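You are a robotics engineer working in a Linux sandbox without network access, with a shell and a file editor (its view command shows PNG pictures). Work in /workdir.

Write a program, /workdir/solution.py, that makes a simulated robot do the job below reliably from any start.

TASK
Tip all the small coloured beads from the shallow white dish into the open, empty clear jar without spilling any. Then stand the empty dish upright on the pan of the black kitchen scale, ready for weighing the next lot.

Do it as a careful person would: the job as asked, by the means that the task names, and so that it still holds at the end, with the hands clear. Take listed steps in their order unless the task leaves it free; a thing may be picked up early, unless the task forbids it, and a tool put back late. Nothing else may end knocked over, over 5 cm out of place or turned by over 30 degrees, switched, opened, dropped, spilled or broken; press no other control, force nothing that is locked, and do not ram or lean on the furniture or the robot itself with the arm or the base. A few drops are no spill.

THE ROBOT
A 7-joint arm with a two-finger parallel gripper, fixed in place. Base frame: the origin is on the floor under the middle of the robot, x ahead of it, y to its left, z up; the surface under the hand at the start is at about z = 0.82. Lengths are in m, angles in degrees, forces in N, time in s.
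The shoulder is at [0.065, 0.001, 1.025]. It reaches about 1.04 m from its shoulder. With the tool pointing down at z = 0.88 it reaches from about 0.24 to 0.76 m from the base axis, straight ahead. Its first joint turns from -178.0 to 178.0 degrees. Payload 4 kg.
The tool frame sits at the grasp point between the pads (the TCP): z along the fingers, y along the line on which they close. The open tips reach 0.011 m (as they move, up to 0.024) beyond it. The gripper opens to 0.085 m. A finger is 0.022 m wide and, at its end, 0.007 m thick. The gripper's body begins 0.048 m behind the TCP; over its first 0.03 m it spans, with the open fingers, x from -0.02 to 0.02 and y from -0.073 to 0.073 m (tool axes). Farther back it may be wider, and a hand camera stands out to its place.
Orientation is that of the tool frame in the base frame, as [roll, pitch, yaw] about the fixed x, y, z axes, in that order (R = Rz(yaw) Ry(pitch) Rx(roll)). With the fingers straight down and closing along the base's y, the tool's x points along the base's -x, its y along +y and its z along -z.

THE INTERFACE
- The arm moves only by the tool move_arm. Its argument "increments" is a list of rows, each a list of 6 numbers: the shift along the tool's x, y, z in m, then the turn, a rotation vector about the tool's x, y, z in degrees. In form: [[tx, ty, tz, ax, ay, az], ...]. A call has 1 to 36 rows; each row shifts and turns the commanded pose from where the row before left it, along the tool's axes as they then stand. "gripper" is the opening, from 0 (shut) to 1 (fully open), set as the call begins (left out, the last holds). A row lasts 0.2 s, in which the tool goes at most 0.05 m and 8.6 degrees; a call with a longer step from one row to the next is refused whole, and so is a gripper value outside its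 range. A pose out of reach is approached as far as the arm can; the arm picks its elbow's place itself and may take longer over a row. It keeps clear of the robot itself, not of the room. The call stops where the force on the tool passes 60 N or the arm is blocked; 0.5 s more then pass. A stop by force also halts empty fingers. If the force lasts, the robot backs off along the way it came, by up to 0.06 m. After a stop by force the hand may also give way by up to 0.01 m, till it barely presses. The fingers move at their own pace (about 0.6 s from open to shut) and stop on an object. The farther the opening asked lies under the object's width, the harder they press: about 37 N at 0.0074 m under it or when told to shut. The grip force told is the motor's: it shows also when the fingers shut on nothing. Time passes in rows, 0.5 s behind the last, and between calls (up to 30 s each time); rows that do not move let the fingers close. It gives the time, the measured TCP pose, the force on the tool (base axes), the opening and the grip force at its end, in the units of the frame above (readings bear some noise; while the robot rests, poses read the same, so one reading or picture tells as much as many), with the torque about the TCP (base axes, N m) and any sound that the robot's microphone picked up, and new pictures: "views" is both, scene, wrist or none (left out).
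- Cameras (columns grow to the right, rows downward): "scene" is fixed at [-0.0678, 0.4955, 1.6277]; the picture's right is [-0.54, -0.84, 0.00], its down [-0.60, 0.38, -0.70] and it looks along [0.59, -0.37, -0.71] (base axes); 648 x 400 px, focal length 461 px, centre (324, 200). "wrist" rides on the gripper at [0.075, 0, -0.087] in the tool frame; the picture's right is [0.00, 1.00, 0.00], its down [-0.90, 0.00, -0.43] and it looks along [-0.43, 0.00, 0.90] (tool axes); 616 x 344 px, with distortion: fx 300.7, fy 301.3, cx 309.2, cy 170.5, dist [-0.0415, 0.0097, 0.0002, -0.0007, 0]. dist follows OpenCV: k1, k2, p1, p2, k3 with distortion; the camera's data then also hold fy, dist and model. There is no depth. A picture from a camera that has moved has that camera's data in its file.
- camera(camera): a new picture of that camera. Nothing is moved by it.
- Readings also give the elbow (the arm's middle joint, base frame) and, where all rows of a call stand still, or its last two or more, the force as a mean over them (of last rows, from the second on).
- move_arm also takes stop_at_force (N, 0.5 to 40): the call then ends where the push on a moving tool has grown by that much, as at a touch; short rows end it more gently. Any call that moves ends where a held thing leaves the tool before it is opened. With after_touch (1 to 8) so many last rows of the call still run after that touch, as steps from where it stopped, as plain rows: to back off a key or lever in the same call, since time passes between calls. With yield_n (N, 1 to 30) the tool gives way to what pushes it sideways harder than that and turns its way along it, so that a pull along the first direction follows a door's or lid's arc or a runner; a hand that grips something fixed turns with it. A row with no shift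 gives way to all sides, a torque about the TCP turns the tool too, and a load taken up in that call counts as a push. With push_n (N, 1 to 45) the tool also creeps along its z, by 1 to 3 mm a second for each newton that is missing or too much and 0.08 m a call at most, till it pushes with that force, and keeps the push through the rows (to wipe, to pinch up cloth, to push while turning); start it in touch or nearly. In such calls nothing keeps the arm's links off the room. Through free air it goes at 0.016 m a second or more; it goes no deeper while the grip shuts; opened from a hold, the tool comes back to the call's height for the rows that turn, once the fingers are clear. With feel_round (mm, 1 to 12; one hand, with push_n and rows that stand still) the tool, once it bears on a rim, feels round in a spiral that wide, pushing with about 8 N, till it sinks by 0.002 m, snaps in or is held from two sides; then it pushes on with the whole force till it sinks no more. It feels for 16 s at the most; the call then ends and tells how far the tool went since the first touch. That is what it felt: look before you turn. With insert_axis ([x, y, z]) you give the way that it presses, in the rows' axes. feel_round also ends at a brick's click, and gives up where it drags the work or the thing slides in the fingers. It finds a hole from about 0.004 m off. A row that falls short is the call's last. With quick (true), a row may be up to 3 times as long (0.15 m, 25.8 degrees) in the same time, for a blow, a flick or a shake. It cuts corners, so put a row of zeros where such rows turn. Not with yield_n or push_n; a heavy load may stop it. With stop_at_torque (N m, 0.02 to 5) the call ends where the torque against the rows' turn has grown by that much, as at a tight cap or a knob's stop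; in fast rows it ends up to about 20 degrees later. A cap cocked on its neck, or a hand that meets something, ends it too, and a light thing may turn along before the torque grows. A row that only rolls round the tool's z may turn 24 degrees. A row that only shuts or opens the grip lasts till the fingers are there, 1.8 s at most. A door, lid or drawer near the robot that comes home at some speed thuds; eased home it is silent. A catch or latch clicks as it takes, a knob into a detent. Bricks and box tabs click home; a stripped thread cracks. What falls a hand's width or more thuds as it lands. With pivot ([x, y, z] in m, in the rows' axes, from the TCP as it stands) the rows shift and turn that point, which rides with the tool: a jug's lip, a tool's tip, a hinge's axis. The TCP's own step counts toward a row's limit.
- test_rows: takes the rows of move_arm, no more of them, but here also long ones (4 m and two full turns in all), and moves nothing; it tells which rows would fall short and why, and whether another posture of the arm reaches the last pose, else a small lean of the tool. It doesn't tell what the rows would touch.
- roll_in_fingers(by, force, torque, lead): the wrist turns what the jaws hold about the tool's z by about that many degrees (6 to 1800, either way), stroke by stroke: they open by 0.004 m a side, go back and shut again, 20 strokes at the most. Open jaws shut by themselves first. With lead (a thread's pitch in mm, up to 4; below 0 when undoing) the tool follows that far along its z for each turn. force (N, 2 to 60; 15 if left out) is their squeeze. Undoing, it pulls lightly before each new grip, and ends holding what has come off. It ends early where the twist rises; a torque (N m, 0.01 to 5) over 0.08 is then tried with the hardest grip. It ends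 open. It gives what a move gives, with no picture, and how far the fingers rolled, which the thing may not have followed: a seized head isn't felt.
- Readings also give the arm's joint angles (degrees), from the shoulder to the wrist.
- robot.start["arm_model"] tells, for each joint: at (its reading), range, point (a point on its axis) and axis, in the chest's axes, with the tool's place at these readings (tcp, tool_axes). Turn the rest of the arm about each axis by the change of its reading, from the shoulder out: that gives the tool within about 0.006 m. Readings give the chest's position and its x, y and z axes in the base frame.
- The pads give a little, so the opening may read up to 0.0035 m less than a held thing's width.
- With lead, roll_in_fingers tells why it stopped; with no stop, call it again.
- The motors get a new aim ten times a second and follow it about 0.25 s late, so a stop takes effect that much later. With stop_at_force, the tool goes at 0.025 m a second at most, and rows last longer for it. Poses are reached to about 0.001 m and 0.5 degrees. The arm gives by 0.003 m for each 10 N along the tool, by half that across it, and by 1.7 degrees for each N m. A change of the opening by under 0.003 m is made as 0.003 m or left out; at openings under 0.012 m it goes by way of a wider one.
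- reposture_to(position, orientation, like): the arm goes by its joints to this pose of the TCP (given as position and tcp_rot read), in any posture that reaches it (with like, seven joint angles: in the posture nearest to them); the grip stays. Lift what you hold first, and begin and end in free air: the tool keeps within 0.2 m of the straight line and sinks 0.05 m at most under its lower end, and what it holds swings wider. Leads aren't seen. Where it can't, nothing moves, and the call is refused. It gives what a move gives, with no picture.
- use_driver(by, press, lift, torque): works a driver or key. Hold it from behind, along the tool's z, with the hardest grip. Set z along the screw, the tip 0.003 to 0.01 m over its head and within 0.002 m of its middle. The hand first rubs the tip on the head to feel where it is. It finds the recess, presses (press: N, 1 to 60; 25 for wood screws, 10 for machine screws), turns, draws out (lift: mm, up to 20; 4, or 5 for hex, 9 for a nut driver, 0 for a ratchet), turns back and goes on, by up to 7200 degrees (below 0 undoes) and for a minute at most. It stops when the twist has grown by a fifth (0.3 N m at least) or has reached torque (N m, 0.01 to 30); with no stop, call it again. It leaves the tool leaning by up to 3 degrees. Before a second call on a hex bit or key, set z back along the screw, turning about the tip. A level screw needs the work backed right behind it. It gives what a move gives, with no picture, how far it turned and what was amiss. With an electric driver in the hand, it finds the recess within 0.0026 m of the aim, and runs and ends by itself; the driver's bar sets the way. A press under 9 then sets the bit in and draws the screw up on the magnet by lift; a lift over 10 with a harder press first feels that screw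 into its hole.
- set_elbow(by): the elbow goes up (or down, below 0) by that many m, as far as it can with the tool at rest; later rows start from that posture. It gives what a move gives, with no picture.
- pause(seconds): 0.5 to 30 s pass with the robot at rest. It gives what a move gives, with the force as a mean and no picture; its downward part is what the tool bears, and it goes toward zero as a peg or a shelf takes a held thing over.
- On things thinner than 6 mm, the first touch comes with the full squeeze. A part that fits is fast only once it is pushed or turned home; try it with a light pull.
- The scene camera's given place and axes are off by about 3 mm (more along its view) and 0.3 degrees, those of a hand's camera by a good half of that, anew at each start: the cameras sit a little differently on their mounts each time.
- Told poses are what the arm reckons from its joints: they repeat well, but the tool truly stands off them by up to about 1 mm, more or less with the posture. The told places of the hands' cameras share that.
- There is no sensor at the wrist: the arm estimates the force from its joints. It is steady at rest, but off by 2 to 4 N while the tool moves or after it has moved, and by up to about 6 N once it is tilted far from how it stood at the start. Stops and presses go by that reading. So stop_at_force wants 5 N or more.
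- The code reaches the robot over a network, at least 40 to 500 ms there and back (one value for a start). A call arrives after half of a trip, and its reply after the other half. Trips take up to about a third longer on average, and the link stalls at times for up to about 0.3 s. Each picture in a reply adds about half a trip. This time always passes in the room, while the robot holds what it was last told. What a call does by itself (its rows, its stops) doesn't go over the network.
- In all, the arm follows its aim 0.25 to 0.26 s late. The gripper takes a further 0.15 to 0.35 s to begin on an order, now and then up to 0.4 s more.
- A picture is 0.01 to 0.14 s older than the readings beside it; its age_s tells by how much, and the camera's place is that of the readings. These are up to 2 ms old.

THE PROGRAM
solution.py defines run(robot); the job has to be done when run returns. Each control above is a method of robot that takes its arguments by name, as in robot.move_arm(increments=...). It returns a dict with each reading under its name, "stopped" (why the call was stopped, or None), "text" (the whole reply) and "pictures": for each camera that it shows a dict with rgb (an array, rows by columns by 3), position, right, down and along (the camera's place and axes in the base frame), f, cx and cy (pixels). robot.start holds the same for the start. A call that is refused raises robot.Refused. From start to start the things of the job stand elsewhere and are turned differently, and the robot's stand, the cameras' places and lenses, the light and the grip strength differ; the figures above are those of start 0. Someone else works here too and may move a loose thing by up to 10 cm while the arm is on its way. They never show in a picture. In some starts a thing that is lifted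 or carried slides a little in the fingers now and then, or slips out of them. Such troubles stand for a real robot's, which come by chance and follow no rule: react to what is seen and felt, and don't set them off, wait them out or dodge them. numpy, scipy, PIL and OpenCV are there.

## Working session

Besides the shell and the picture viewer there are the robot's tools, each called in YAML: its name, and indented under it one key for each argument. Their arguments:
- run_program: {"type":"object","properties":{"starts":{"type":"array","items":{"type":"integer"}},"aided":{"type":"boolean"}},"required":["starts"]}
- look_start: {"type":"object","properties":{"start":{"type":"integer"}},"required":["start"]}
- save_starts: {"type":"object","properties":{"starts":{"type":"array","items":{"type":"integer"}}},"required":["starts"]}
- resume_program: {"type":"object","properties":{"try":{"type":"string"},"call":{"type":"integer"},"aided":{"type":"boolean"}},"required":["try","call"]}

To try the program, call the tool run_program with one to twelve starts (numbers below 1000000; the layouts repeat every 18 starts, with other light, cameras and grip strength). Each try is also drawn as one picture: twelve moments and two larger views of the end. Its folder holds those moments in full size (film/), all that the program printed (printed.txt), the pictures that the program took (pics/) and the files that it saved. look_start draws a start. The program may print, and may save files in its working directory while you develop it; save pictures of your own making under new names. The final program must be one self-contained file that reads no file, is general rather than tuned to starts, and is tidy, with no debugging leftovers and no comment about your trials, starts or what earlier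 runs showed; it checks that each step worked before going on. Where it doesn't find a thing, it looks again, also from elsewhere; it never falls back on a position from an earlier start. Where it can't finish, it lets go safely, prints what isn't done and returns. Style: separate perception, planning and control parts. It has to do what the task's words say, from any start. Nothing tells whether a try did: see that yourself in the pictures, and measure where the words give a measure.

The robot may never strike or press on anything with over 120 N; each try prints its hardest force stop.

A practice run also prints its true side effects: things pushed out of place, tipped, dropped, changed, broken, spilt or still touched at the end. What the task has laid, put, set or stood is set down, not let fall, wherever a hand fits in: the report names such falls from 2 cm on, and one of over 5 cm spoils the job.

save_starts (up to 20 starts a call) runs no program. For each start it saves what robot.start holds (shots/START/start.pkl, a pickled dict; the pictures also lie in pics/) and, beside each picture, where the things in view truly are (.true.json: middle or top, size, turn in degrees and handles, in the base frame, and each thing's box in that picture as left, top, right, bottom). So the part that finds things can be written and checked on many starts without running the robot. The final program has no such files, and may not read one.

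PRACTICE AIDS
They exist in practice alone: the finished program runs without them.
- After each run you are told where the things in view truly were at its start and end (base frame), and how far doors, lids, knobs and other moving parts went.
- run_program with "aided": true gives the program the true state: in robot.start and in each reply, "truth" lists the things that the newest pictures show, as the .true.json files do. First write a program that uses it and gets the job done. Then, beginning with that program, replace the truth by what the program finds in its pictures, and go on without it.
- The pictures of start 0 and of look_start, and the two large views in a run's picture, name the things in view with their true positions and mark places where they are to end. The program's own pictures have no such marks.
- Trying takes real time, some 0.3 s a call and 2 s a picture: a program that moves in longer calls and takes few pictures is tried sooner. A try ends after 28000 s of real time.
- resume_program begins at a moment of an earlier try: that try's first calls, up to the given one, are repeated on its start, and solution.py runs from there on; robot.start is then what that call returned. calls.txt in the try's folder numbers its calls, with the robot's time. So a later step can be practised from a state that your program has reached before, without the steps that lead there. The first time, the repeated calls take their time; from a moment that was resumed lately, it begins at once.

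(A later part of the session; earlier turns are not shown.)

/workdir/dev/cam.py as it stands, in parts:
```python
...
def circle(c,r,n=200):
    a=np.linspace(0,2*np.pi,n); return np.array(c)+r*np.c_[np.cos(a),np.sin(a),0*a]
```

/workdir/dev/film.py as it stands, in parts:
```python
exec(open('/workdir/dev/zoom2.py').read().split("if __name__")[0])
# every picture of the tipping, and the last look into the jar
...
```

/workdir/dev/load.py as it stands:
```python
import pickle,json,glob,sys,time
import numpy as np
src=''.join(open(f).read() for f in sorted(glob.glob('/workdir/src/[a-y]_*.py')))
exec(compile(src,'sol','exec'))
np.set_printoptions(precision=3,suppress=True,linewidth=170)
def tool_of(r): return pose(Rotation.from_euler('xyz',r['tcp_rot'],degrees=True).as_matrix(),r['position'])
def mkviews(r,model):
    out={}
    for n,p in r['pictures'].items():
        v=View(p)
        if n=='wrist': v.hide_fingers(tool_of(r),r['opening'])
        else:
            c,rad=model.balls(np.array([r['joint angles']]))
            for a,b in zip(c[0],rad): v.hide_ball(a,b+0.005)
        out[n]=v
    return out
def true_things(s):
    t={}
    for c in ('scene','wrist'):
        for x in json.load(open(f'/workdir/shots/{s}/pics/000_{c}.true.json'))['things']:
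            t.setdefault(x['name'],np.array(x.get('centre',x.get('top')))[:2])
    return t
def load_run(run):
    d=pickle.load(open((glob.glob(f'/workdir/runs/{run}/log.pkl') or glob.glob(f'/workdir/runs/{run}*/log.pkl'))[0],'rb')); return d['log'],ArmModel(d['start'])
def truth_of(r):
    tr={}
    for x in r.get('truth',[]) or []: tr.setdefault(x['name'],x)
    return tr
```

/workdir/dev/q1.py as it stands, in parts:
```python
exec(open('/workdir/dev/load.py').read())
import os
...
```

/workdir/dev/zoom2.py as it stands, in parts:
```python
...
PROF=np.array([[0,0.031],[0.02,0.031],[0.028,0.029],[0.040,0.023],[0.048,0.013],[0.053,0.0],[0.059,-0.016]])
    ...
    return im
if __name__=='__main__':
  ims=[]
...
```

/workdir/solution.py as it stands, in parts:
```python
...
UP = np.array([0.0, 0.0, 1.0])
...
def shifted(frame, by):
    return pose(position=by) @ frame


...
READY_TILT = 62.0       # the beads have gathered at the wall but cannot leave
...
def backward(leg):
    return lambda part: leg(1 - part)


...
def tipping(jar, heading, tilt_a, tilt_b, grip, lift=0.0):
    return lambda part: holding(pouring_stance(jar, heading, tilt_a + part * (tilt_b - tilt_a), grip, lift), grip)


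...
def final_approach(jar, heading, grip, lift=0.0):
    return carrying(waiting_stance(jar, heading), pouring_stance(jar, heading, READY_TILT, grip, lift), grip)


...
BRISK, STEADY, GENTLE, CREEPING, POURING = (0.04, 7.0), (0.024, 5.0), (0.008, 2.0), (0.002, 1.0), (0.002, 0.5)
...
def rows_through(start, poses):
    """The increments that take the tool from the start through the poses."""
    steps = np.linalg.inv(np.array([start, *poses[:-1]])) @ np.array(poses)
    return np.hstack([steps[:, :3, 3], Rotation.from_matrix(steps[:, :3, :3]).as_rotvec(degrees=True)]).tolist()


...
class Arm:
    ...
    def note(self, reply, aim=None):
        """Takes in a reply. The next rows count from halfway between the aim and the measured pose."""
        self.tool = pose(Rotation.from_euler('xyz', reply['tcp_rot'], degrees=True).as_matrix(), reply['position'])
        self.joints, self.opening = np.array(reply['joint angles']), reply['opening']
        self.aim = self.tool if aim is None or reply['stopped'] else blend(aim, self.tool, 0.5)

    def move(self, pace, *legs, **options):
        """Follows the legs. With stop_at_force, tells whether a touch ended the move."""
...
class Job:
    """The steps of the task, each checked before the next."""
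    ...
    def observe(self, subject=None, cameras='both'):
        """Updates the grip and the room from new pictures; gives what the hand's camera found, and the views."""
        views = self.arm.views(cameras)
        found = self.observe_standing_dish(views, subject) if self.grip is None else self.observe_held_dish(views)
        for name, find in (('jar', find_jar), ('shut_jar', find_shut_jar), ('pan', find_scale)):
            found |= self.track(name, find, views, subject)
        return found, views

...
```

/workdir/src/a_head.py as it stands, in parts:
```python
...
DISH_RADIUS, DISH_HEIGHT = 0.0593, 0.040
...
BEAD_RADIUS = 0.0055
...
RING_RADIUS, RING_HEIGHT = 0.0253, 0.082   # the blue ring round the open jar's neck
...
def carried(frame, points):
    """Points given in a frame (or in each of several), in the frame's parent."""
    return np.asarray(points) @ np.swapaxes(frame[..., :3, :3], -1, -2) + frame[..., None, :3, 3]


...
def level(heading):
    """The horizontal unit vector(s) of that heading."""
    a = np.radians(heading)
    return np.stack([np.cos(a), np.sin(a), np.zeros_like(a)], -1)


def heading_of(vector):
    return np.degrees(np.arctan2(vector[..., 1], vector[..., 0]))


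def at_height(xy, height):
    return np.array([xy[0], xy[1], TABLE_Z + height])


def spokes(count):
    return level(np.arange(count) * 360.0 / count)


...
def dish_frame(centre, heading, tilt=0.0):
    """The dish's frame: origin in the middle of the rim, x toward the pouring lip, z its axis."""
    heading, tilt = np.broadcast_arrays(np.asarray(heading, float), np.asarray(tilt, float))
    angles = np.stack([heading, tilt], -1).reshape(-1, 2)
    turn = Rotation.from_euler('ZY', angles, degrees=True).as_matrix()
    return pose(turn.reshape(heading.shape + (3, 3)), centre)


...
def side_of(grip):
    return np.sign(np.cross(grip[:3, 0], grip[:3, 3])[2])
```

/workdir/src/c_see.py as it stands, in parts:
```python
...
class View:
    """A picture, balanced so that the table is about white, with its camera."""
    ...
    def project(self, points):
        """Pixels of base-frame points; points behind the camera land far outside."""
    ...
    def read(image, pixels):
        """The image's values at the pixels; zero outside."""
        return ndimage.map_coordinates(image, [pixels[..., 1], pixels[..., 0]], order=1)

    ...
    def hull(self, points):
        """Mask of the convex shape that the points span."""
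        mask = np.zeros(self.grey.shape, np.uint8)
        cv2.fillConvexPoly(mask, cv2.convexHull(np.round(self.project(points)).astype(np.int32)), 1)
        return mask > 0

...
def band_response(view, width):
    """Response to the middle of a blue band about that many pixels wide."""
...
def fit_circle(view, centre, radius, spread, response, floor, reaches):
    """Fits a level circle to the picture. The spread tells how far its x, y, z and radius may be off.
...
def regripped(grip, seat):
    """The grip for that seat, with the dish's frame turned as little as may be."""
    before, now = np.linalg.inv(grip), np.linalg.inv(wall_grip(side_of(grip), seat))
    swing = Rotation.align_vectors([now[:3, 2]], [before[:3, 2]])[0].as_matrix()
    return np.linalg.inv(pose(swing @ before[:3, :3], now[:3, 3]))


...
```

View /workdir/m.png

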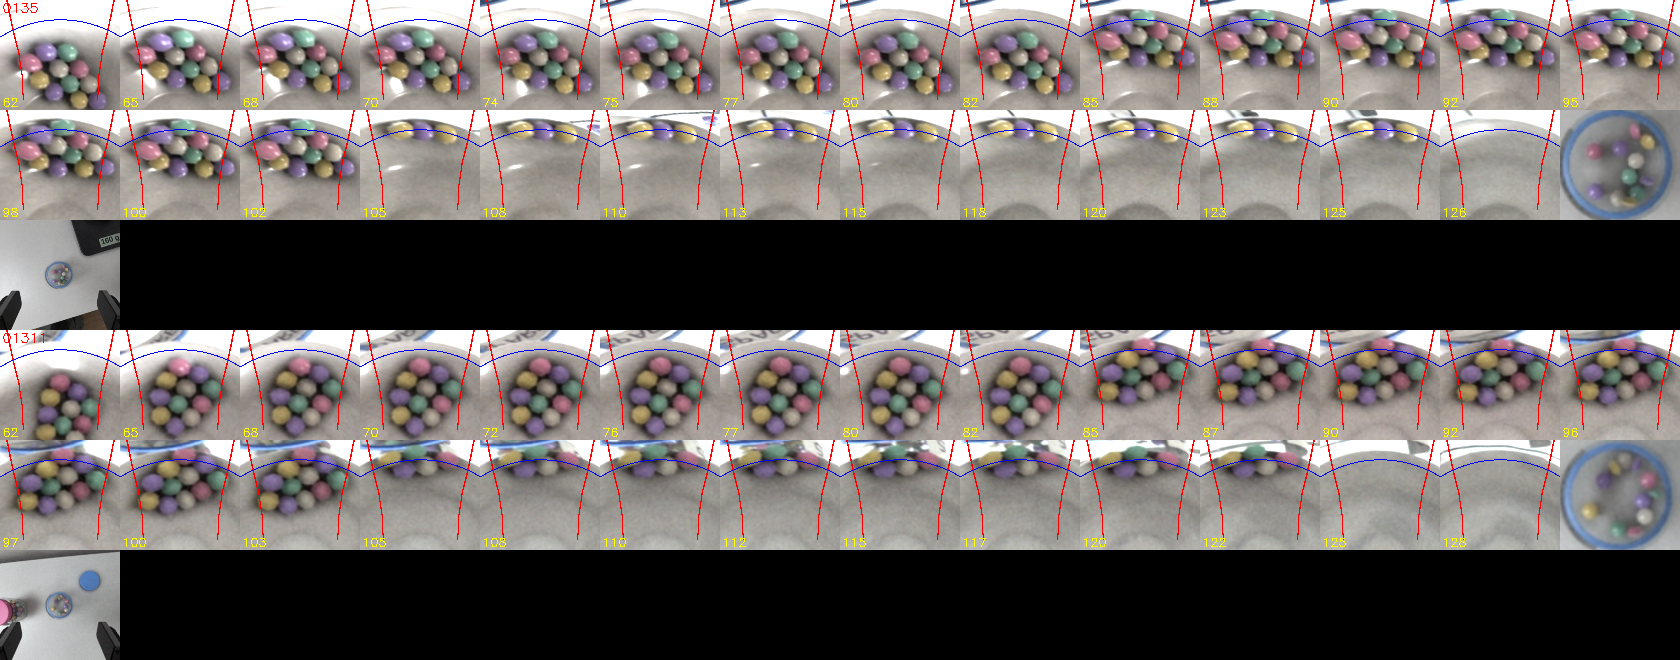

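```bash
cd /workdir && cat > dev/exp2.py <<'EOF'

def _tip(self, heading):
    arm, room = self.arm, self.room
    jar, tilt = room.jar, READY_TILT
    arm.move(STEADY, final_approach(jar, heading, self.grip))
    def tip():
        self.observe('jar', 'wrist')
    def raw(poses, **k):
        arm.note(arm.robot.move_arm(increments=rows_through(arm.aim, poses), **k), poses[-1])
    def to(stop, pace=CREEPING):
        nonlocal tilt
        arm.move(pace, tipping(jar, heading, tilt, stop, self.grip)); tilt = stop
    tip(); to(68); tip(); to(81); tip()
    for a in (0.002, 0.005, 0.010, 0.02, 0.035):
        p = arm.aim; raw([shifted(p, a * UP), p] * 3); tip()
    to(88); tip(); to(97); tip()
    for a in (5, 12, 25):
        p = arm.aim
        turn = lambda ang: lambda part: tipping(jar, heading + part * ang, tilt, tilt, self.grip)(0)
        try:
            arm.move(STEADY, turn(a), backward(turn(a)))
        except Trouble as t: print(t)
        tip()
    arm.robot.pause(seconds=10); tip()
    to(110); tip(); to(135); tip()
    arm.move(STEADY, tipping(jar, heading, tilt, READY_TILT, self.grip, lift=0.01), backward(final_approach(jar, heading, self.grip, lift=0.01)))
    return True
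Job.tip = _tip
EOF
cat src/[a-z]_*.py dev/exp2.py > solution.py
```

```text
(no output)
```

run_program:
  starts: [11]
  aided: true

```text
start 11: the program ran to its end; ended at 151 s after 70 calls; force stops 0; side effects: none; picture: runs/014_start11/film.png
truly, at the start (base frame, m): sorting dish middle [0.467, 0.015, 0.841], turned -9.0 degrees; bead jar middle [0.621, -0.061, 0.869], turned -179.0 degrees; kitchen scale pan top [0.448, -0.365, 0.838], turned -90.0 degrees; kitchen scale tare button middle [0.344, -0.42, 0.839], slid to -0.0 (shut 0.0, open 0.002); kitchen scale middle [0.43, -0.365, 0.829], turned -90.0 degrees
truly, at the end (base frame, m): sorting dish middle [0.445, -0.363, 0.859], turned -47.0 degrees; bead jar middle [0.621, -0.061, 0.869], turned -179.0 degrees; kitchen scale pan top [0.448, -0.365, 0.838], turned -90.0 degrees; jar lid middle [0.62, 0.065, 0.914], turned -90.0 degrees; bead jar middle [0.62, 0.065, 0.869], turned -90.0 degrees; jar lid middle [0.68, -0.15, 0.827], turned -90.0 degrees; kitchen scale middle [0.43, -0.365, 0.829], turned -90.0 degrees
truly, parts that move: kitchen scale tare button slides from 0 (shut) to 2 (open) mm: -0 at the start, -0 to -0 on the way, -0 at the end
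Done: emptying the dish into the jar.
Done: standing the dish on the pan.
```

```bash
cd /workdir && python dev/film.py 014_start11; grep tip runs/014_start11/trace.txt | cut -c1-20,50-200
```

```text
 7 c21 t47 tip JAR(-tilt 62.2 dg(1.1,0.4) op 6.0 err(0.0,-0.2,-1.0;1.2) seat(20,40) beads
 8 c23 t51 tip JAR(-tilt 68.1 dg(0.1,0.1) op 6.0 err(-0.1,-0.1,-0.4;1.1) seat(20,40) beads
 9 c25 t56 tip JAR(-tilt 81.3 dg(0.5,1.1) op 6.0 err(-0.2,0.6,-0.5;2.3) seat(20,41) beads
10 c27 t59 tip JAR(0ilt 81.4 dg(0.3,0.1) op 6.0 err(0.2,0.5,-0.4;2.4) seat(20,42) beads
11 c29 t62 tip JAR(0ilt 81.1 dg(0.1,0.3) op 6.0 err(0.5,0.3,-0.5;2.1) seat(20,41) beads
12 c31 t65 tip JAR(0ilt 81.2 dg(0.1,0.1) op 6.0 err(-0.0,-0.0,-0.5;2.2) seat(20,42) beads
13 c33 t68 tip JAR(-tilt 81.0 dg(0.2,0.3) op 6.0 err(0.5,0.4,-0.5;2.0) seat(20,42) beads
14 c35 t72 tip JAR(0ilt 80.9 dg(0.2,0.4) op 6.0 err(-0.2,0.1,-0.3;1.9) seat(19,41) beads
15 c37 t76 tip JAR(0ilt 87.9 dg(0.4,0.2) op 6.0 err(-0.4,0.2,-0.2;1.9) seat(20,41) beads
16 c39 t80 tip JAR(-tilt 97.0 dg(0.9,0.4) op 6.0 err(0.2,-0.2,0.2;2.0) seat(20,41) beads
17 c41 t83 tip JAR(-tilt 97.0 dg(0.2,0.2) op 6.0 err(-0.2,0.2,-0.1;2.0) seat(20,41) beads
18 c43 t86 tip JAR(-tilt 97.4 dg(0.3,0.3) op 6.0 err(0.8,-0.4,0.3;2.4) seat(20,41) beads
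19 c45 t91 tip JAR(-tilt 96.8 dg(0.5,0.2) op 6.0 err(0.4,-0.2,0.2;1.8) seat(20,41) beads
20 c47 t103 tip JAR( tilt 96.4 dg(0.1,0.4) op 6.0 err(0.3,-0.1,0.0;1.4) seat(20,41) beads
21 c49 t108 tip JAR( tilt 109.9 dg(0.3,0.3) op 6.0 err(0.2,-0.6,0.7;1.9) seat(20,41) beads
22 c51 t115 tip jar( tilt 133.9 dg(0.4,1.4) op 6.0 err(0.4,0.4,0.1;0.9) seat(20,40)
```

View /workdir/m.png

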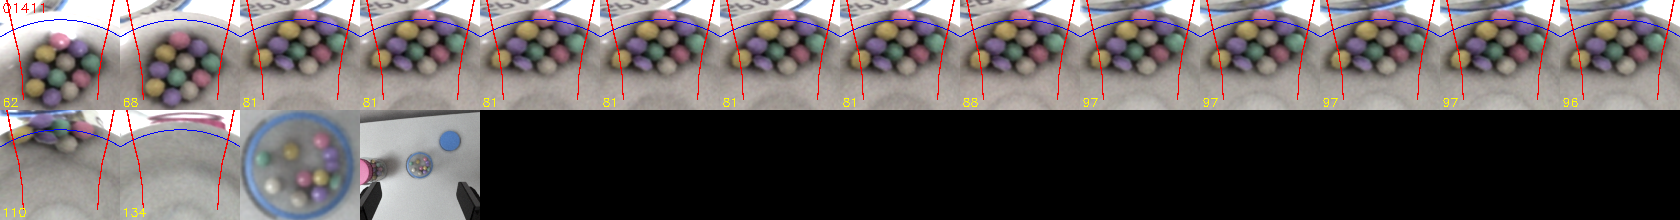

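```bash
cd /workdir && cat > dev/raw.py <<'EOF'
exec(open('/workdir/dev/load.py').read())
ims=[]
for a in sys.argv[1:]:
    run,idx=a.split(':'); L,M=load_run(run)
    for i in map(int,idx.split(',')):
        e=L[i]; r=e['reply']; v=View(r['pictures']['wrist']); d=tool_of(r)@np.linalg.inv(e['grip']); tl=np.degrees(np.arccos(d[2,2]))
        d=dish_frame(d[:3,3],heading_of(d[:3,2]),tl)
        p=v.project(carried(d,[[0.05,0,-0.005]]))[0]
        X,Y=np.meshgrid(np.linspace(-80,80,400)+p[0],np.linspace(-70,70,350)+p[1])
        im=cv2.remap(r['pictures']['wrist']['rgb'][...,::-1].copy(),np.float32(X),np.float32(Y),cv2.INTER_CUBIC)
        for q in v.project(carried(d,spokes(90)*DISH_RADIUS)): cv2.circle(im,tuple(np.int32((q-p+[80,70])*2.5)),1,(0,0,255),-1)
        cam=carried(np.linalg.inv(d),[v.origin])[0]
        cv2.putText(im,'%s %.0f cam %s'%(run,tl,np.round(cam*1000).astype(int)),(2,14),0,0.45,(0,255,255),1); ims.append(im)
while len(ims)%4: ims.append(np.zeros_like(ims[0]))
cv2.imwrite('/workdir/m.png',np.vstack([np.hstack(ims[k:k+4]) for k in range(0,len(ims),4)]))
EOF
python dev/raw.py 012_start0:11,14 012_start1:11,14 012_start11:11,14 012_start13:11,14 012_start5:11,16 012_start6:11 009_start3:14
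```

```text
(no output)
```

View /workdir/m.png

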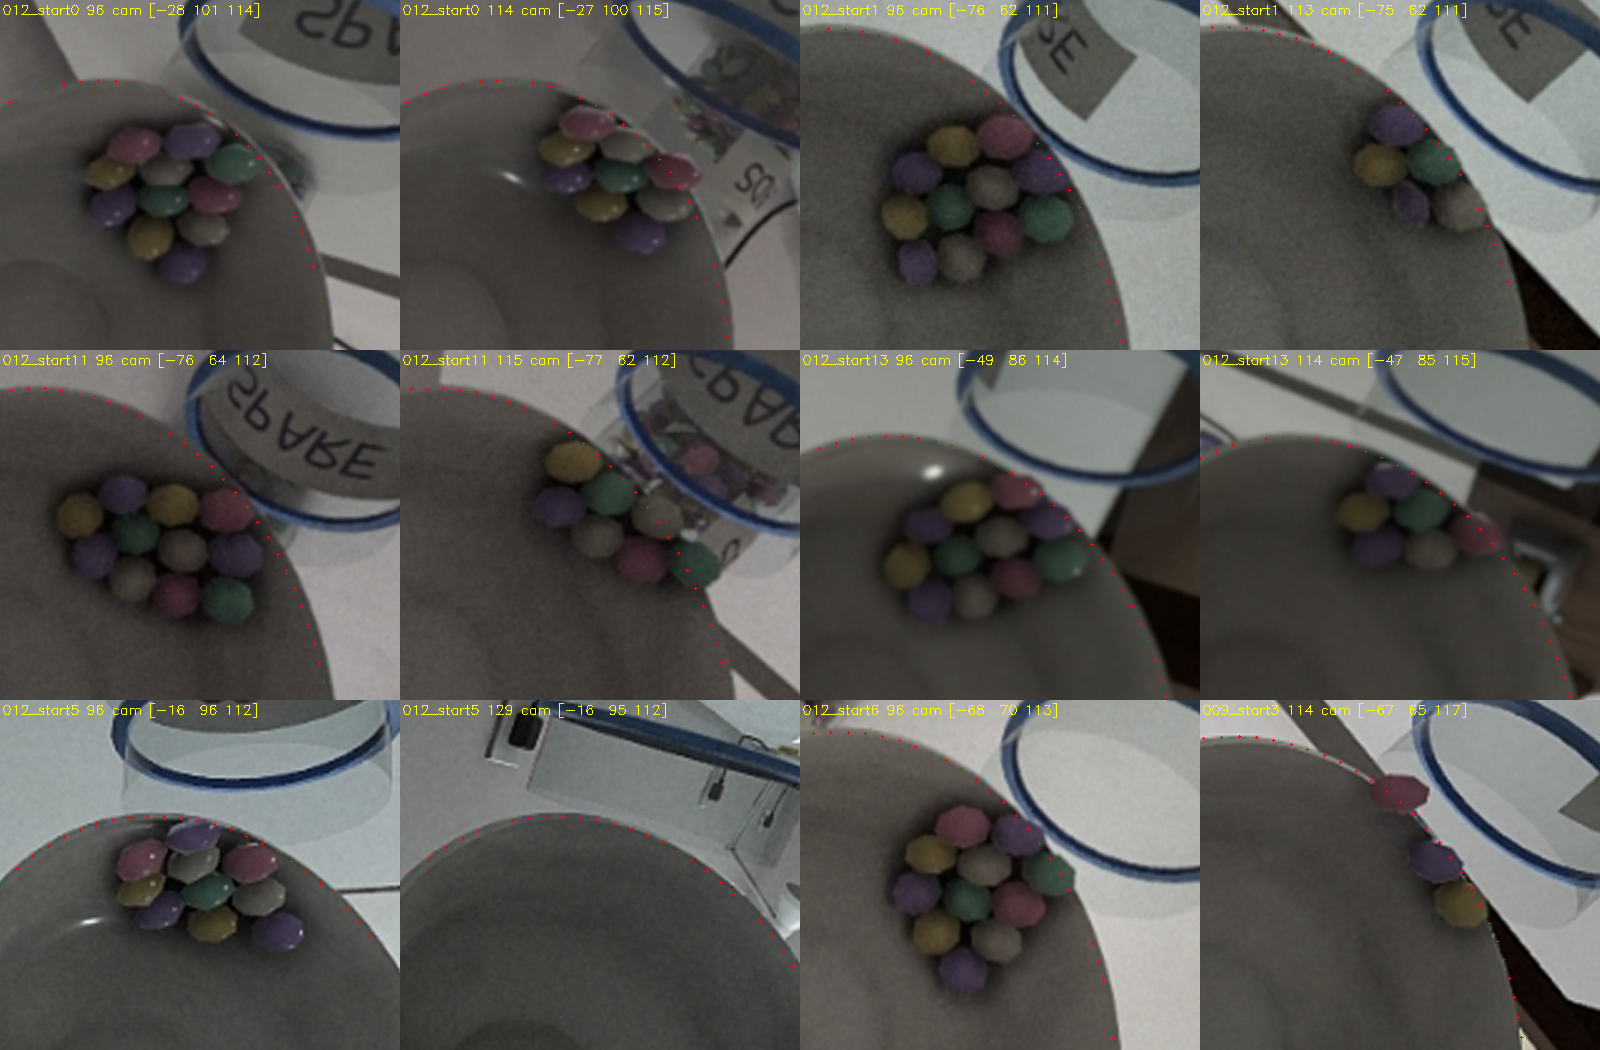

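```bash
cd /workdir && cat > dev/r13.py <<'EOF'
exec(open('/workdir/dev/load.py').read())
def bead_map(view, dish):
    inside = view.hull(carried(dish, spokes(48) * (DISH_RADIUS - 0.0015))) & (view.clear > 0)
    size = BEAD_RADIUS * view.focal[0] / np.linalg.norm(dish[:3, 3] - view.origin)
    colour = np.log(cv2.GaussianBlur(view.rgb * inside[...,None], (0, 0), size / 5) + 0.01)
    colour -= colour.mean(2, keepdims=True)
    return np.linalg.norm(colour - np.median(colour[inside], 0), axis=2) * inside
ims=[]
for a in sys.argv[1:]:
    run,idx=a.split(':'); L,M=load_run(run)
    for i in map(int,idx.split(',')):
        e=L[i]; r=e['reply']; v=mkviews(r,M)['wrist']; d=tool_of(r)@np.linalg.inv(e['grip']); tl=np.degrees(np.arccos(d[2,2]))
        d=dish_frame(d[:3,3],heading_of(d[:3,2]),tl)
        m=bead_map(v,d)
        im=cv2.applyColorMap(np.uint8(np.clip(m/0.2,0,1)*255),cv2.COLORMAP_JET)[100:,120:500]
        cv2.putText(im,'%s %.0f'%(run,tl),(2,14),0,0.45,(0,255,255),1); ims.append(im)
while len(ims)%4: ims.append(np.zeros_like(ims[0]))
cv2.imwrite('/workdir/m.png',np.vstack([np.hstack(ims[k:k+4]) for k in range(0,len(ims),4)]))
EOF
python dev/r13.py 012_start0:11,14 012_start1:11,14 012_start11:11,14 012_start13:11,14 012_start5:11,16 012_start6:11 009_start3:14
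```

```text
(no output)
```

View /workdir/m.png

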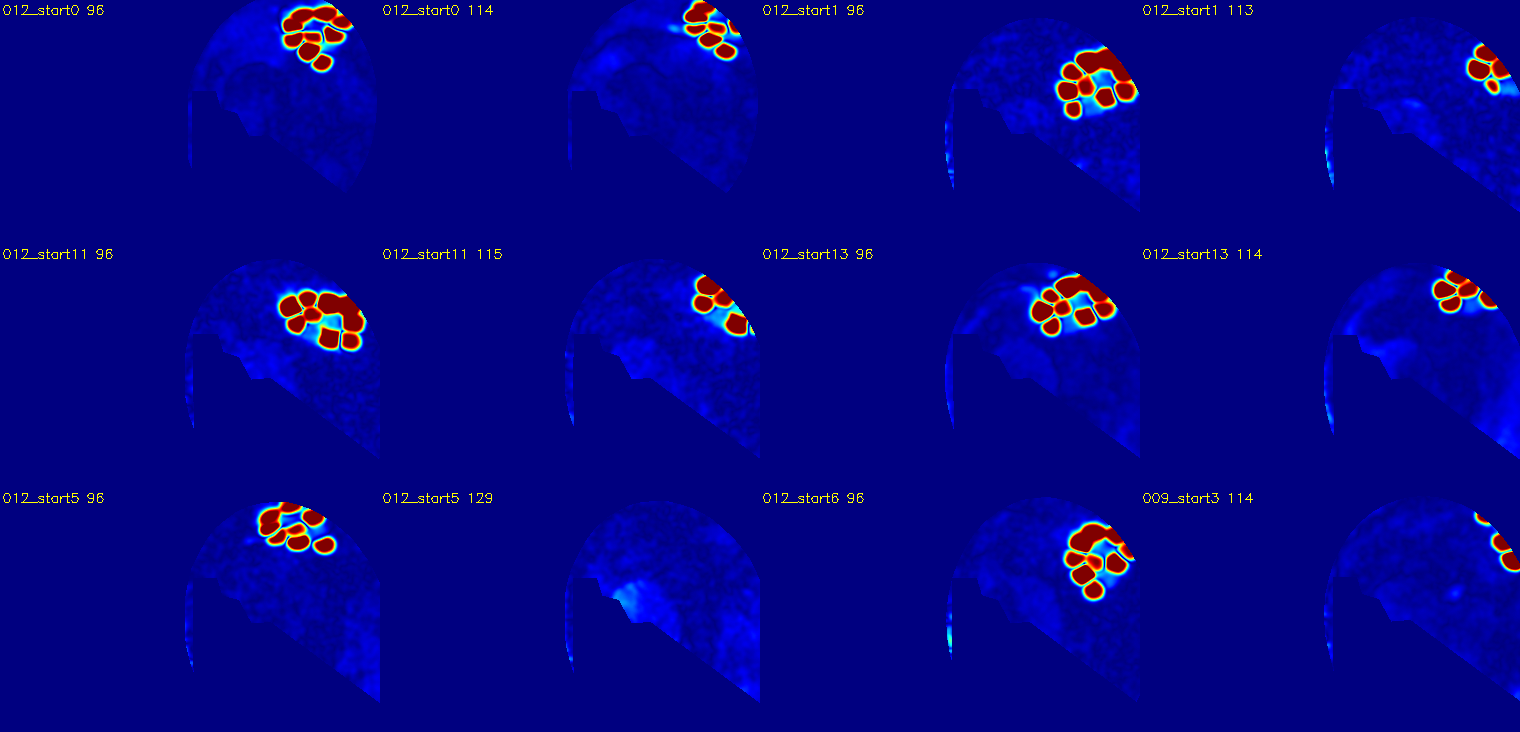

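```bash
cd /workdir && python - <<'EOF'
s=open('dev/r13.py').read()
a=s.index('def bead_map'); b=s.index('ims=[]')
s=s[:a]+'''def bead_map(view, dish):
    inside = view.hull(carried(dish, spokes(48) * (DISH_RADIUS - 0.001))) & (view.clear > 0)
    image = np.log(view.rgb + 0.02)
    slope = np.sqrt(sum(ndimage.gaussian_gradient_magnitude(image[..., k], 1.3) ** 2 for k in range(3)))
    inside = ndimage.binary_erosion(inside, iterations=3)
    print(np.median(slope[inside]).round(4), end=' ')
    return slope * inside * 2
'''+s[b:]
s=s.replace("[100:,120:500]","[70:270,250:520]; im=cv2.resize(im,None,fx=1.4,fy=1.4)")
open('dev/r13.py','w').write(s)
EOF
python dev/r13.py 012_start0:11,14 012_start1:11,14 012_start11:11,14 012_start13:11,14 012_start5:11,16 012_start6:11 009_start3:14
```

```text
0.0158 0.0166 0.0226 0.0175 0.0225 0.019 0.0182 0.0153 0.018 0.0168 0.019 0.0134 
```

View /workdir/m.png

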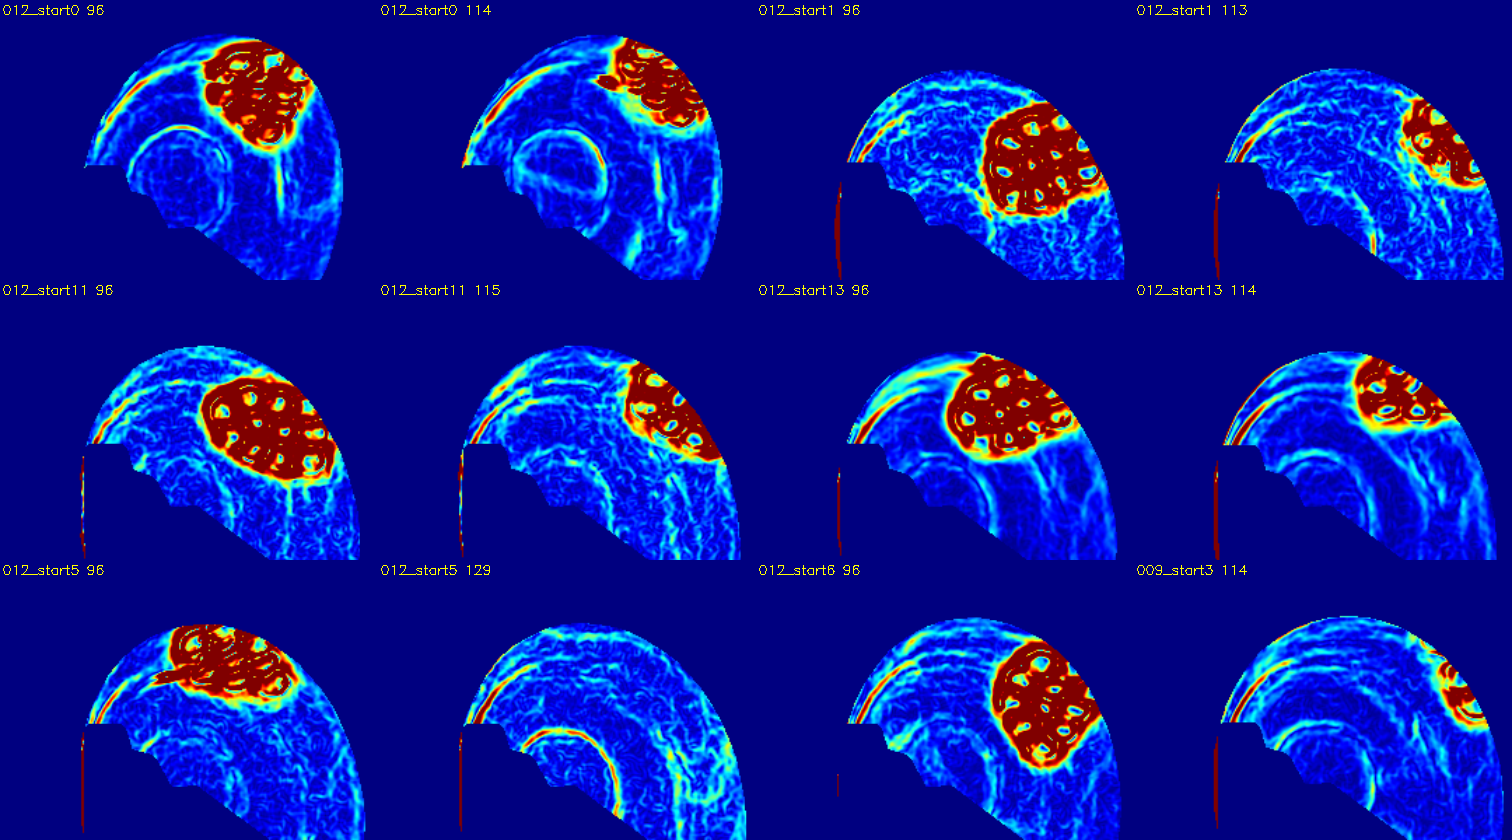

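```bash
cd /workdir && cat > dev/early.py <<'EOF'
exec(open('/workdir/dev/zoom2.py').read().split("if __name__")[0])
rows=[]
for run in sys.argv[1:]:
    L,M=load_run(run); row=[]; first=[i for i,e in enumerate(L) if e['by']=='pour'][0]
    # the lip's direction in the standing dish
    g=L[first]['grip']; side=side_of(g)
    for i in [1,first-1,first,first+1,first+2,first+3]:
        e=L[i]; r=e['reply']; v=View(r['pictures']['wrist'])
        if i<first:
            k=first-1; gg=regripped(g,L[k]['seat']); dd=tool_of(L[k]['reply'])@np.linalg.inv(gg); h=heading_of(dd[:3,0])
            d=dd if i==k else dish_frame(at_height(L[2]['room']['dish'],DISH_HEIGHT),h); tl=np.degrees(np.arccos(d[2,2])); off=0
        else:
            d=tool_of(r)@np.linalg.inv(e['grip']); tl=np.degrees(np.arccos(d[2,2])); d2=dish_frame(d[:3,3],heading_of(d[:3,2]),tl)
            off=np.degrees(np.arctan2(d2[:3,0]@d[:3,1],d2[:3,0]@d[:3,0]))
        t=np.arange(-0.072,0.072,0.0006); X,Y=np.meshgrid(-t[:180],-t[40:200],indexing='ij'); s=np.hypot(X,Y)+1e-9
        rr=np.interp(s,arc,PROF[:,0]); z=np.interp(s,arc,PROF[:,1]); P=np.stack([X/s*rr,Y/s*rr,-z],-1)
        px=v.project(carried(d,P.reshape(-1,3))).reshape(*X.shape,2).astype(np.float32)
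        im=cv2.remap(v.rgb[...,::-1].astype(np.float32),px[...,0],px[...,1],cv2.INTER_LINEAR); im=np.clip(im/np.percentile(im,60)*170,0,255).astype(np.uint8).copy()
        im[:,80]=(0,0,255); im[120,70:90]=(0,0,255)
        cv2.putText(im,'%.0f down %.0f'%(tl,off),(2,176),0,0.4,(0,255,255),1); row.append(im)
    cv2.putText(row[0],run,(2,12),0,0.45,(0,0,255),1); rows.append(np.hstack(row))
if len(rows)%2: rows.append(np.zeros_like(rows[0]))
cv2.imwrite('/workdir/m.png',np.vstack([np.hstack(rows[k:k+2]) for k in range(0,len(rows),2)]))
EOF
python dev/early.py 012_start0 012_start1 012_start6 012_start11 012_start13 012_start5
```

```text
(no output)
```

View /workdir/m.png

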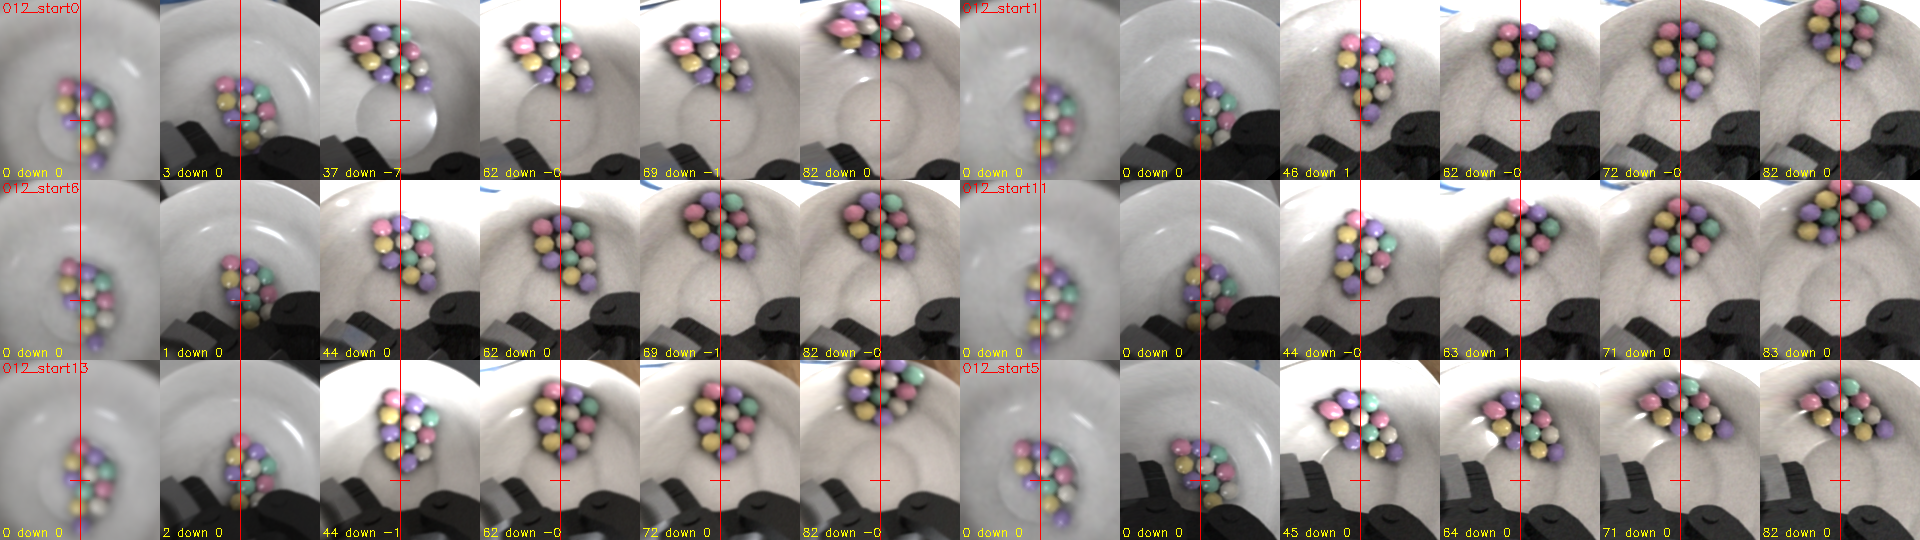

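```bash
cd /workdir && cat > dev/stray.py <<'EOF'
exec(open('/workdir/dev/load.py').read())
ims=[]
for a in sys.argv[1:]:
    run,i,h=a.split(':'); L,M=load_run(run); tips=[k for k,e in enumerate(L) if e['by']=='tip']
    e=L[tips[5]]; d=tool_of(e['reply'])@np.linalg.inv(e['grip']); hd=heading_of(d[:3,2]); j=truth_of(L[0]['reply'])['bead jar']['centre']
    j=e['room']['jar']
    e=L[int(i)]; v=View(e['reply']['pictures']['wrist']); half=0.045 if float(h)>0.05 else 0.13
    t=np.linspace(half,-half,360); X,Y=np.meshgrid(t,t,indexing='ij')
    P=at_height(j,float(h))+X[...,None]*level(hd)+Y[...,None]*level(hd+90); px=np.float32(v.project(P))
    im=np.uint8(np.clip(cv2.remap(v.rgb[...,::-1].astype(np.float32),px[...,0],px[...,1],cv2.INTER_CUBIC)*190,0,255)).copy()
    for r in (0.022,0.025): cv2.circle(im,(180,180),int(r/half*180),(0,0,255),1)
    cv2.putText(im,a,(2,14),0,0.45,(0,0,255),1); ims.append(im)
cv2.imwrite('/workdir/m.png',np.hstack(ims))
EOF
grep -c . runs/009_start3/trace.txt; python dev/stray.py 009_start3:14:0.101 009_start3:-1:0.101 009_start7:-1:0.003 012_start5:-1:0.003 012_start5:-1:0.098
```

```text
27Traceback (most recent call last):
  File "/workdir/dev/stray.py", line 5, in <module>
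    e=L[tips[5]]; d=tool_of(e['reply'])@np.linalg.inv(e['grip']); hd=heading_of(d[:3,2]); j=truth_of(L[0]['reply'])['bead jar']['centre']
        ~~~~^^^
IndexError: list index out of range
```

View /workdir/m.png

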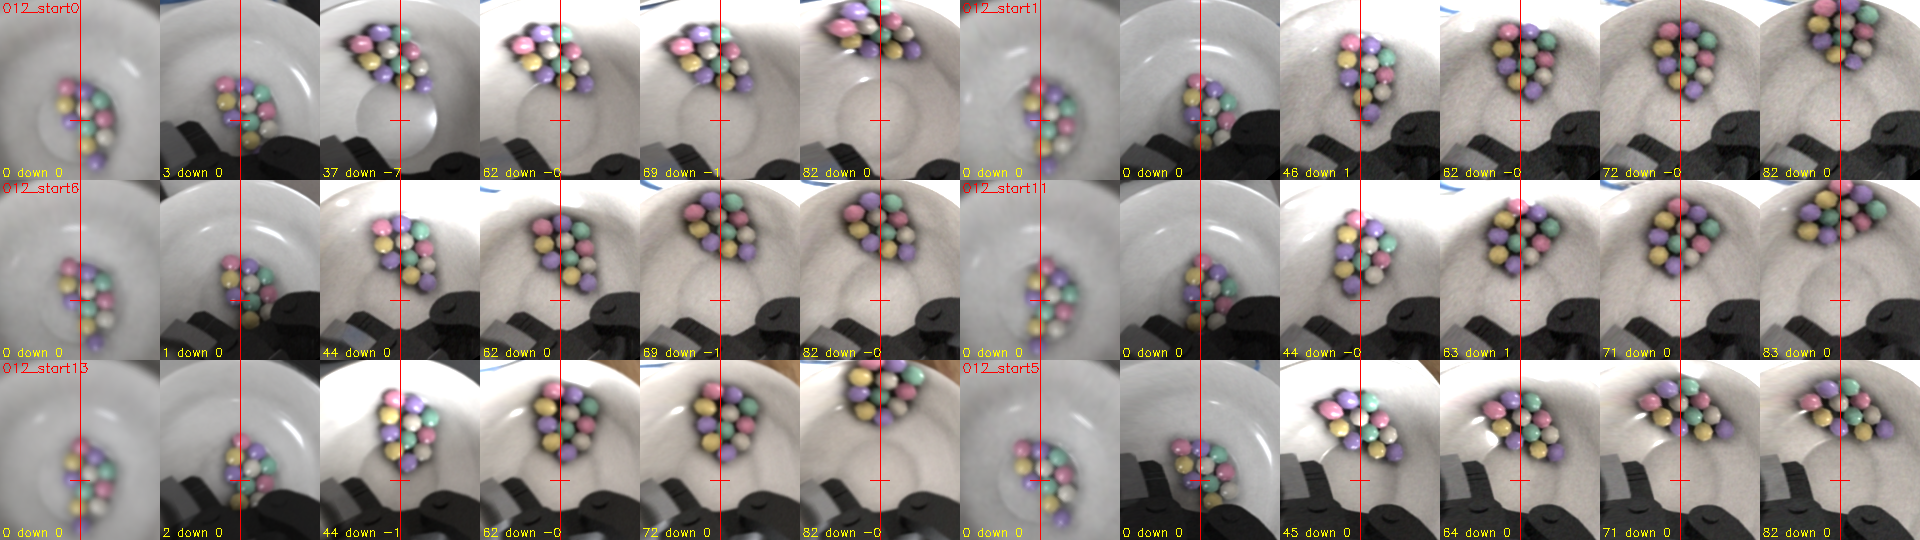

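```bash
cd /workdir && sed -i "s/e=L\[tips\[5\]\]/e=L[12]/; s/; j=truth_of(L\[0\]\['reply'\])\['bead jar'\]\['centre'\]//" dev/stray.py && rm m.png && python dev/stray.py 009_start3:14:0.101 009_start3:-1:0.101 009_start7:-1:0.003 012_start5:-1:0.003 012_start5:-1:0.098
```

```text
(no output)
```

View /workdir/m.png

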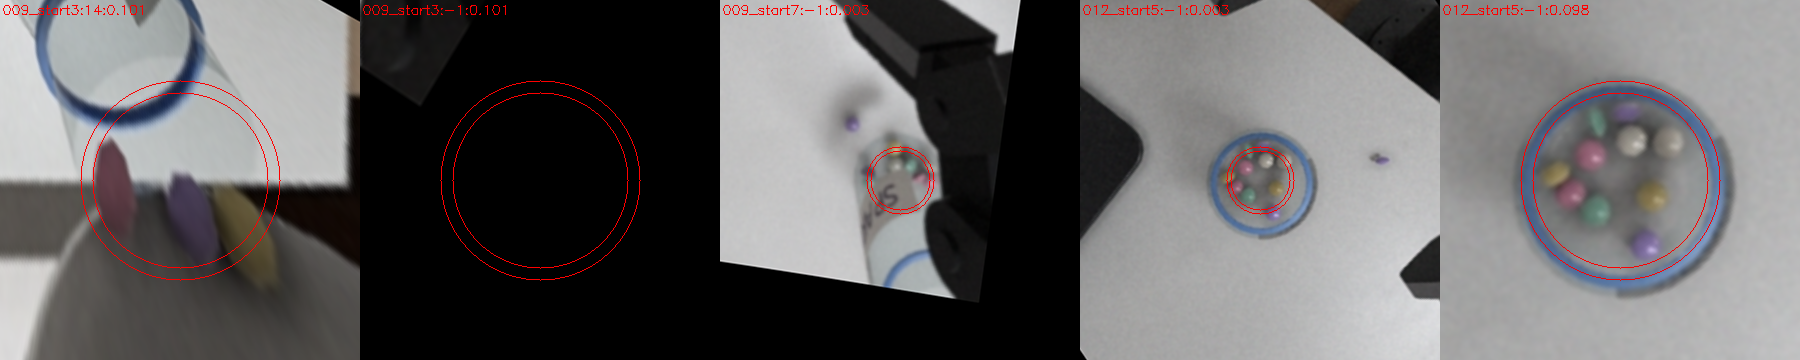

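```bash
cd /workdir && cat > dev/tri.py <<'EOF'
exec(open('/workdir/dev/load.py').read())
L,M=load_run('009_start3'); j=np.array(truth_of(L[0]['reply'])['bead jar']['centre']); print(j,L[12]['room']['jar'])
ims=[]
for i in range(13,len(L)):
    for cam,p in L[i]['reply']['pictures'].items():
        v=View(p); c=at_height(j,0.095); q=v.project(c); k=0.045*v.focal[0]/np.linalg.norm(v.origin-c)
        if not (0<q[0]<616 and 0<q[1]<344): continue
        X,Y=np.meshgrid(np.linspace(-k,k,220)+q[0],np.linspace(-k,k,220)+q[1])
        im=np.uint8(np.clip(cv2.remap(v.rgb[...,::-1].astype(np.float32),np.float32(X),np.float32(Y),cv2.INTER_CUBIC)*190,0,255)).copy()
        for s in v.project(at_height(j,0.098)+spokes(40)*0.022): cv2.circle(im,tuple(np.int32((s-q+k)/k*110)),1,(0,0,255),-1)
        cv2.putText(im,'%d %s'%(i,cam),(2,14),0,0.45,(0,0,255),1); ims.append(im)
while len(ims)%8: ims.append(np.zeros_like(ims[0]))
cv2.imwrite('/workdir/m.png',np.vstack([np.hstack(ims[k:k+8]) for k in range(0,len(ims),8)]))
EOF
rm m.png; python dev/tri.py
```

```text
[0.428 0.339 0.869] [0.428 0.338]
```

View /workdir/m.png

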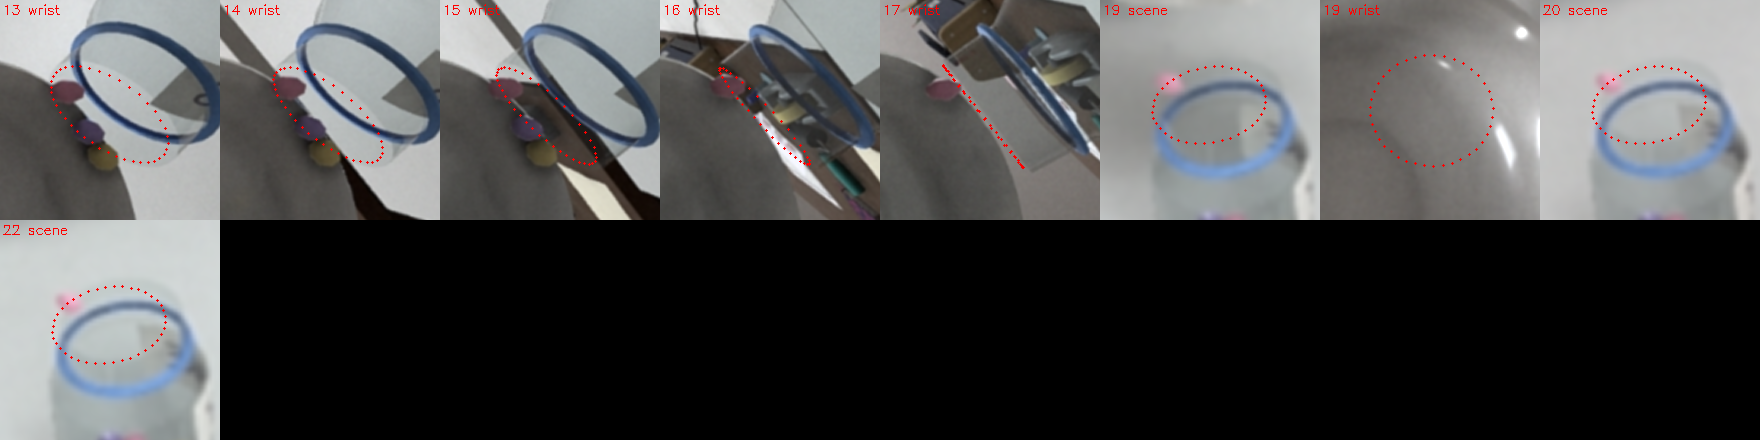

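```bash
cd /workdir && cat > dev/tri2.py <<'EOF'
exec(open('/workdir/dev/load.py').read())
L,M=load_run('009_start3'); j=np.array(truth_of(L[0]['reply'])['bead jar']['centre'])
obs=[]
for i,p in zip(range(13,18),[(67,91),(70,87),(67,89),(68,86),(63,89)]):
    v=View(L[i]['reply']['pictures']['wrist']); c=at_height(j,0.095); q=v.project(c); k=0.045*v.focal[0]/np.linalg.norm(v.origin-c)
    obs.append((v,q-k+np.array(p)*k/110))
s=least_squares(lambda x:np.concatenate([v.project(x)-p for v,p in obs]),at_height(j,0.1))
e=L[12]; d=tool_of(e['reply'])@np.linalg.inv(e['grip']); hd=heading_of(d[:3,2]); J=at_height(e['room']['jar'],0)
print(s.fun, [(s.x-J)@a*1000 for a in (level(hd),level(hd+90),UP)])
for i in range(11,18):
    e=L[i]; d=tool_of(e['reply'])@np.linalg.inv(e['grip']); P=carried(d,spokes(360)*DISH_RADIUS); lip=P[np.argmin(P[:,2])]
    print(i,[round((lip-J)@a*1000,1) for a in (level(hd),level(hd+90),UP)])
EOF
python dev/tri2.py
```

```text
[ 1.455 -1.695 -1.581  1.358 -0.097 -0.421 -1.673  1.924  1.981 -1.102] [np.float64(-0.9995043667456024), np.float64(16.440903174270716), np.float64(101.54155553424049)]
11 [np.float64(-7.7), np.float64(-0.1), np.float64(99.4)]
12 [np.float64(-6.8), np.float64(0.4), np.float64(99.4)]
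13 [np.float64(-6.8), np.float64(0.1), np.float64(99.9)]
14 [np.float64(-6.6), np.float64(0.8), np.float64(98.8)]
15 [np.float64(-6.8), np.float64(0.0), np.float64(99.8)]
16 [np.float64(-6.5), np.float64(0.7), np.float64(99.6)]
17 [np.float64(-3.9), np.float64(1.6), np.float64(99.0)]
```

```bash
cd /workdir && cat >> dev/tri2.py <<'EOF'
for i,p in ((19,(68,84)),(20,(68,82)),(22,(68,81))):
    v=View(L[i]['reply']['pictures']['scene']); c=at_height(j,0.095); q=v.project(c); k=0.045*v.focal[0]/np.linalg.norm(v.origin-c)
    ring,sup=fit_circle(v,at_height(j,RING_HEIGHT),RING_RADIUS,(0.01,0.01,0.00001,0.00001),band_response(v,2.5),0.05,(4,3))
    pix=q-k+np.array(p)*k/110
    x=least_squares(lambda x:v.project(at_height(x,0.1015))-pix,j[:2]).x
    print(i,sup,(ring[:2]-j[:2])*1000,[(x-ring[:2])@a[:2]*1000 for a in (level(hd),level(hd+90))])
EOF
python dev/tri2.py | tail -3
```

```text
19 1.0 [-2.644 -5.381] [np.float64(11.759883551726391), np.float64(18.847152664055876)]
20 1.0 [-2.61  -5.389] [np.float64(12.886225404446897), np.float64(18.57472464658273)]
22 1.0 [-2.575 -5.406] [np.float64(13.42848465549941), np.float64(18.43481623854344)]
```

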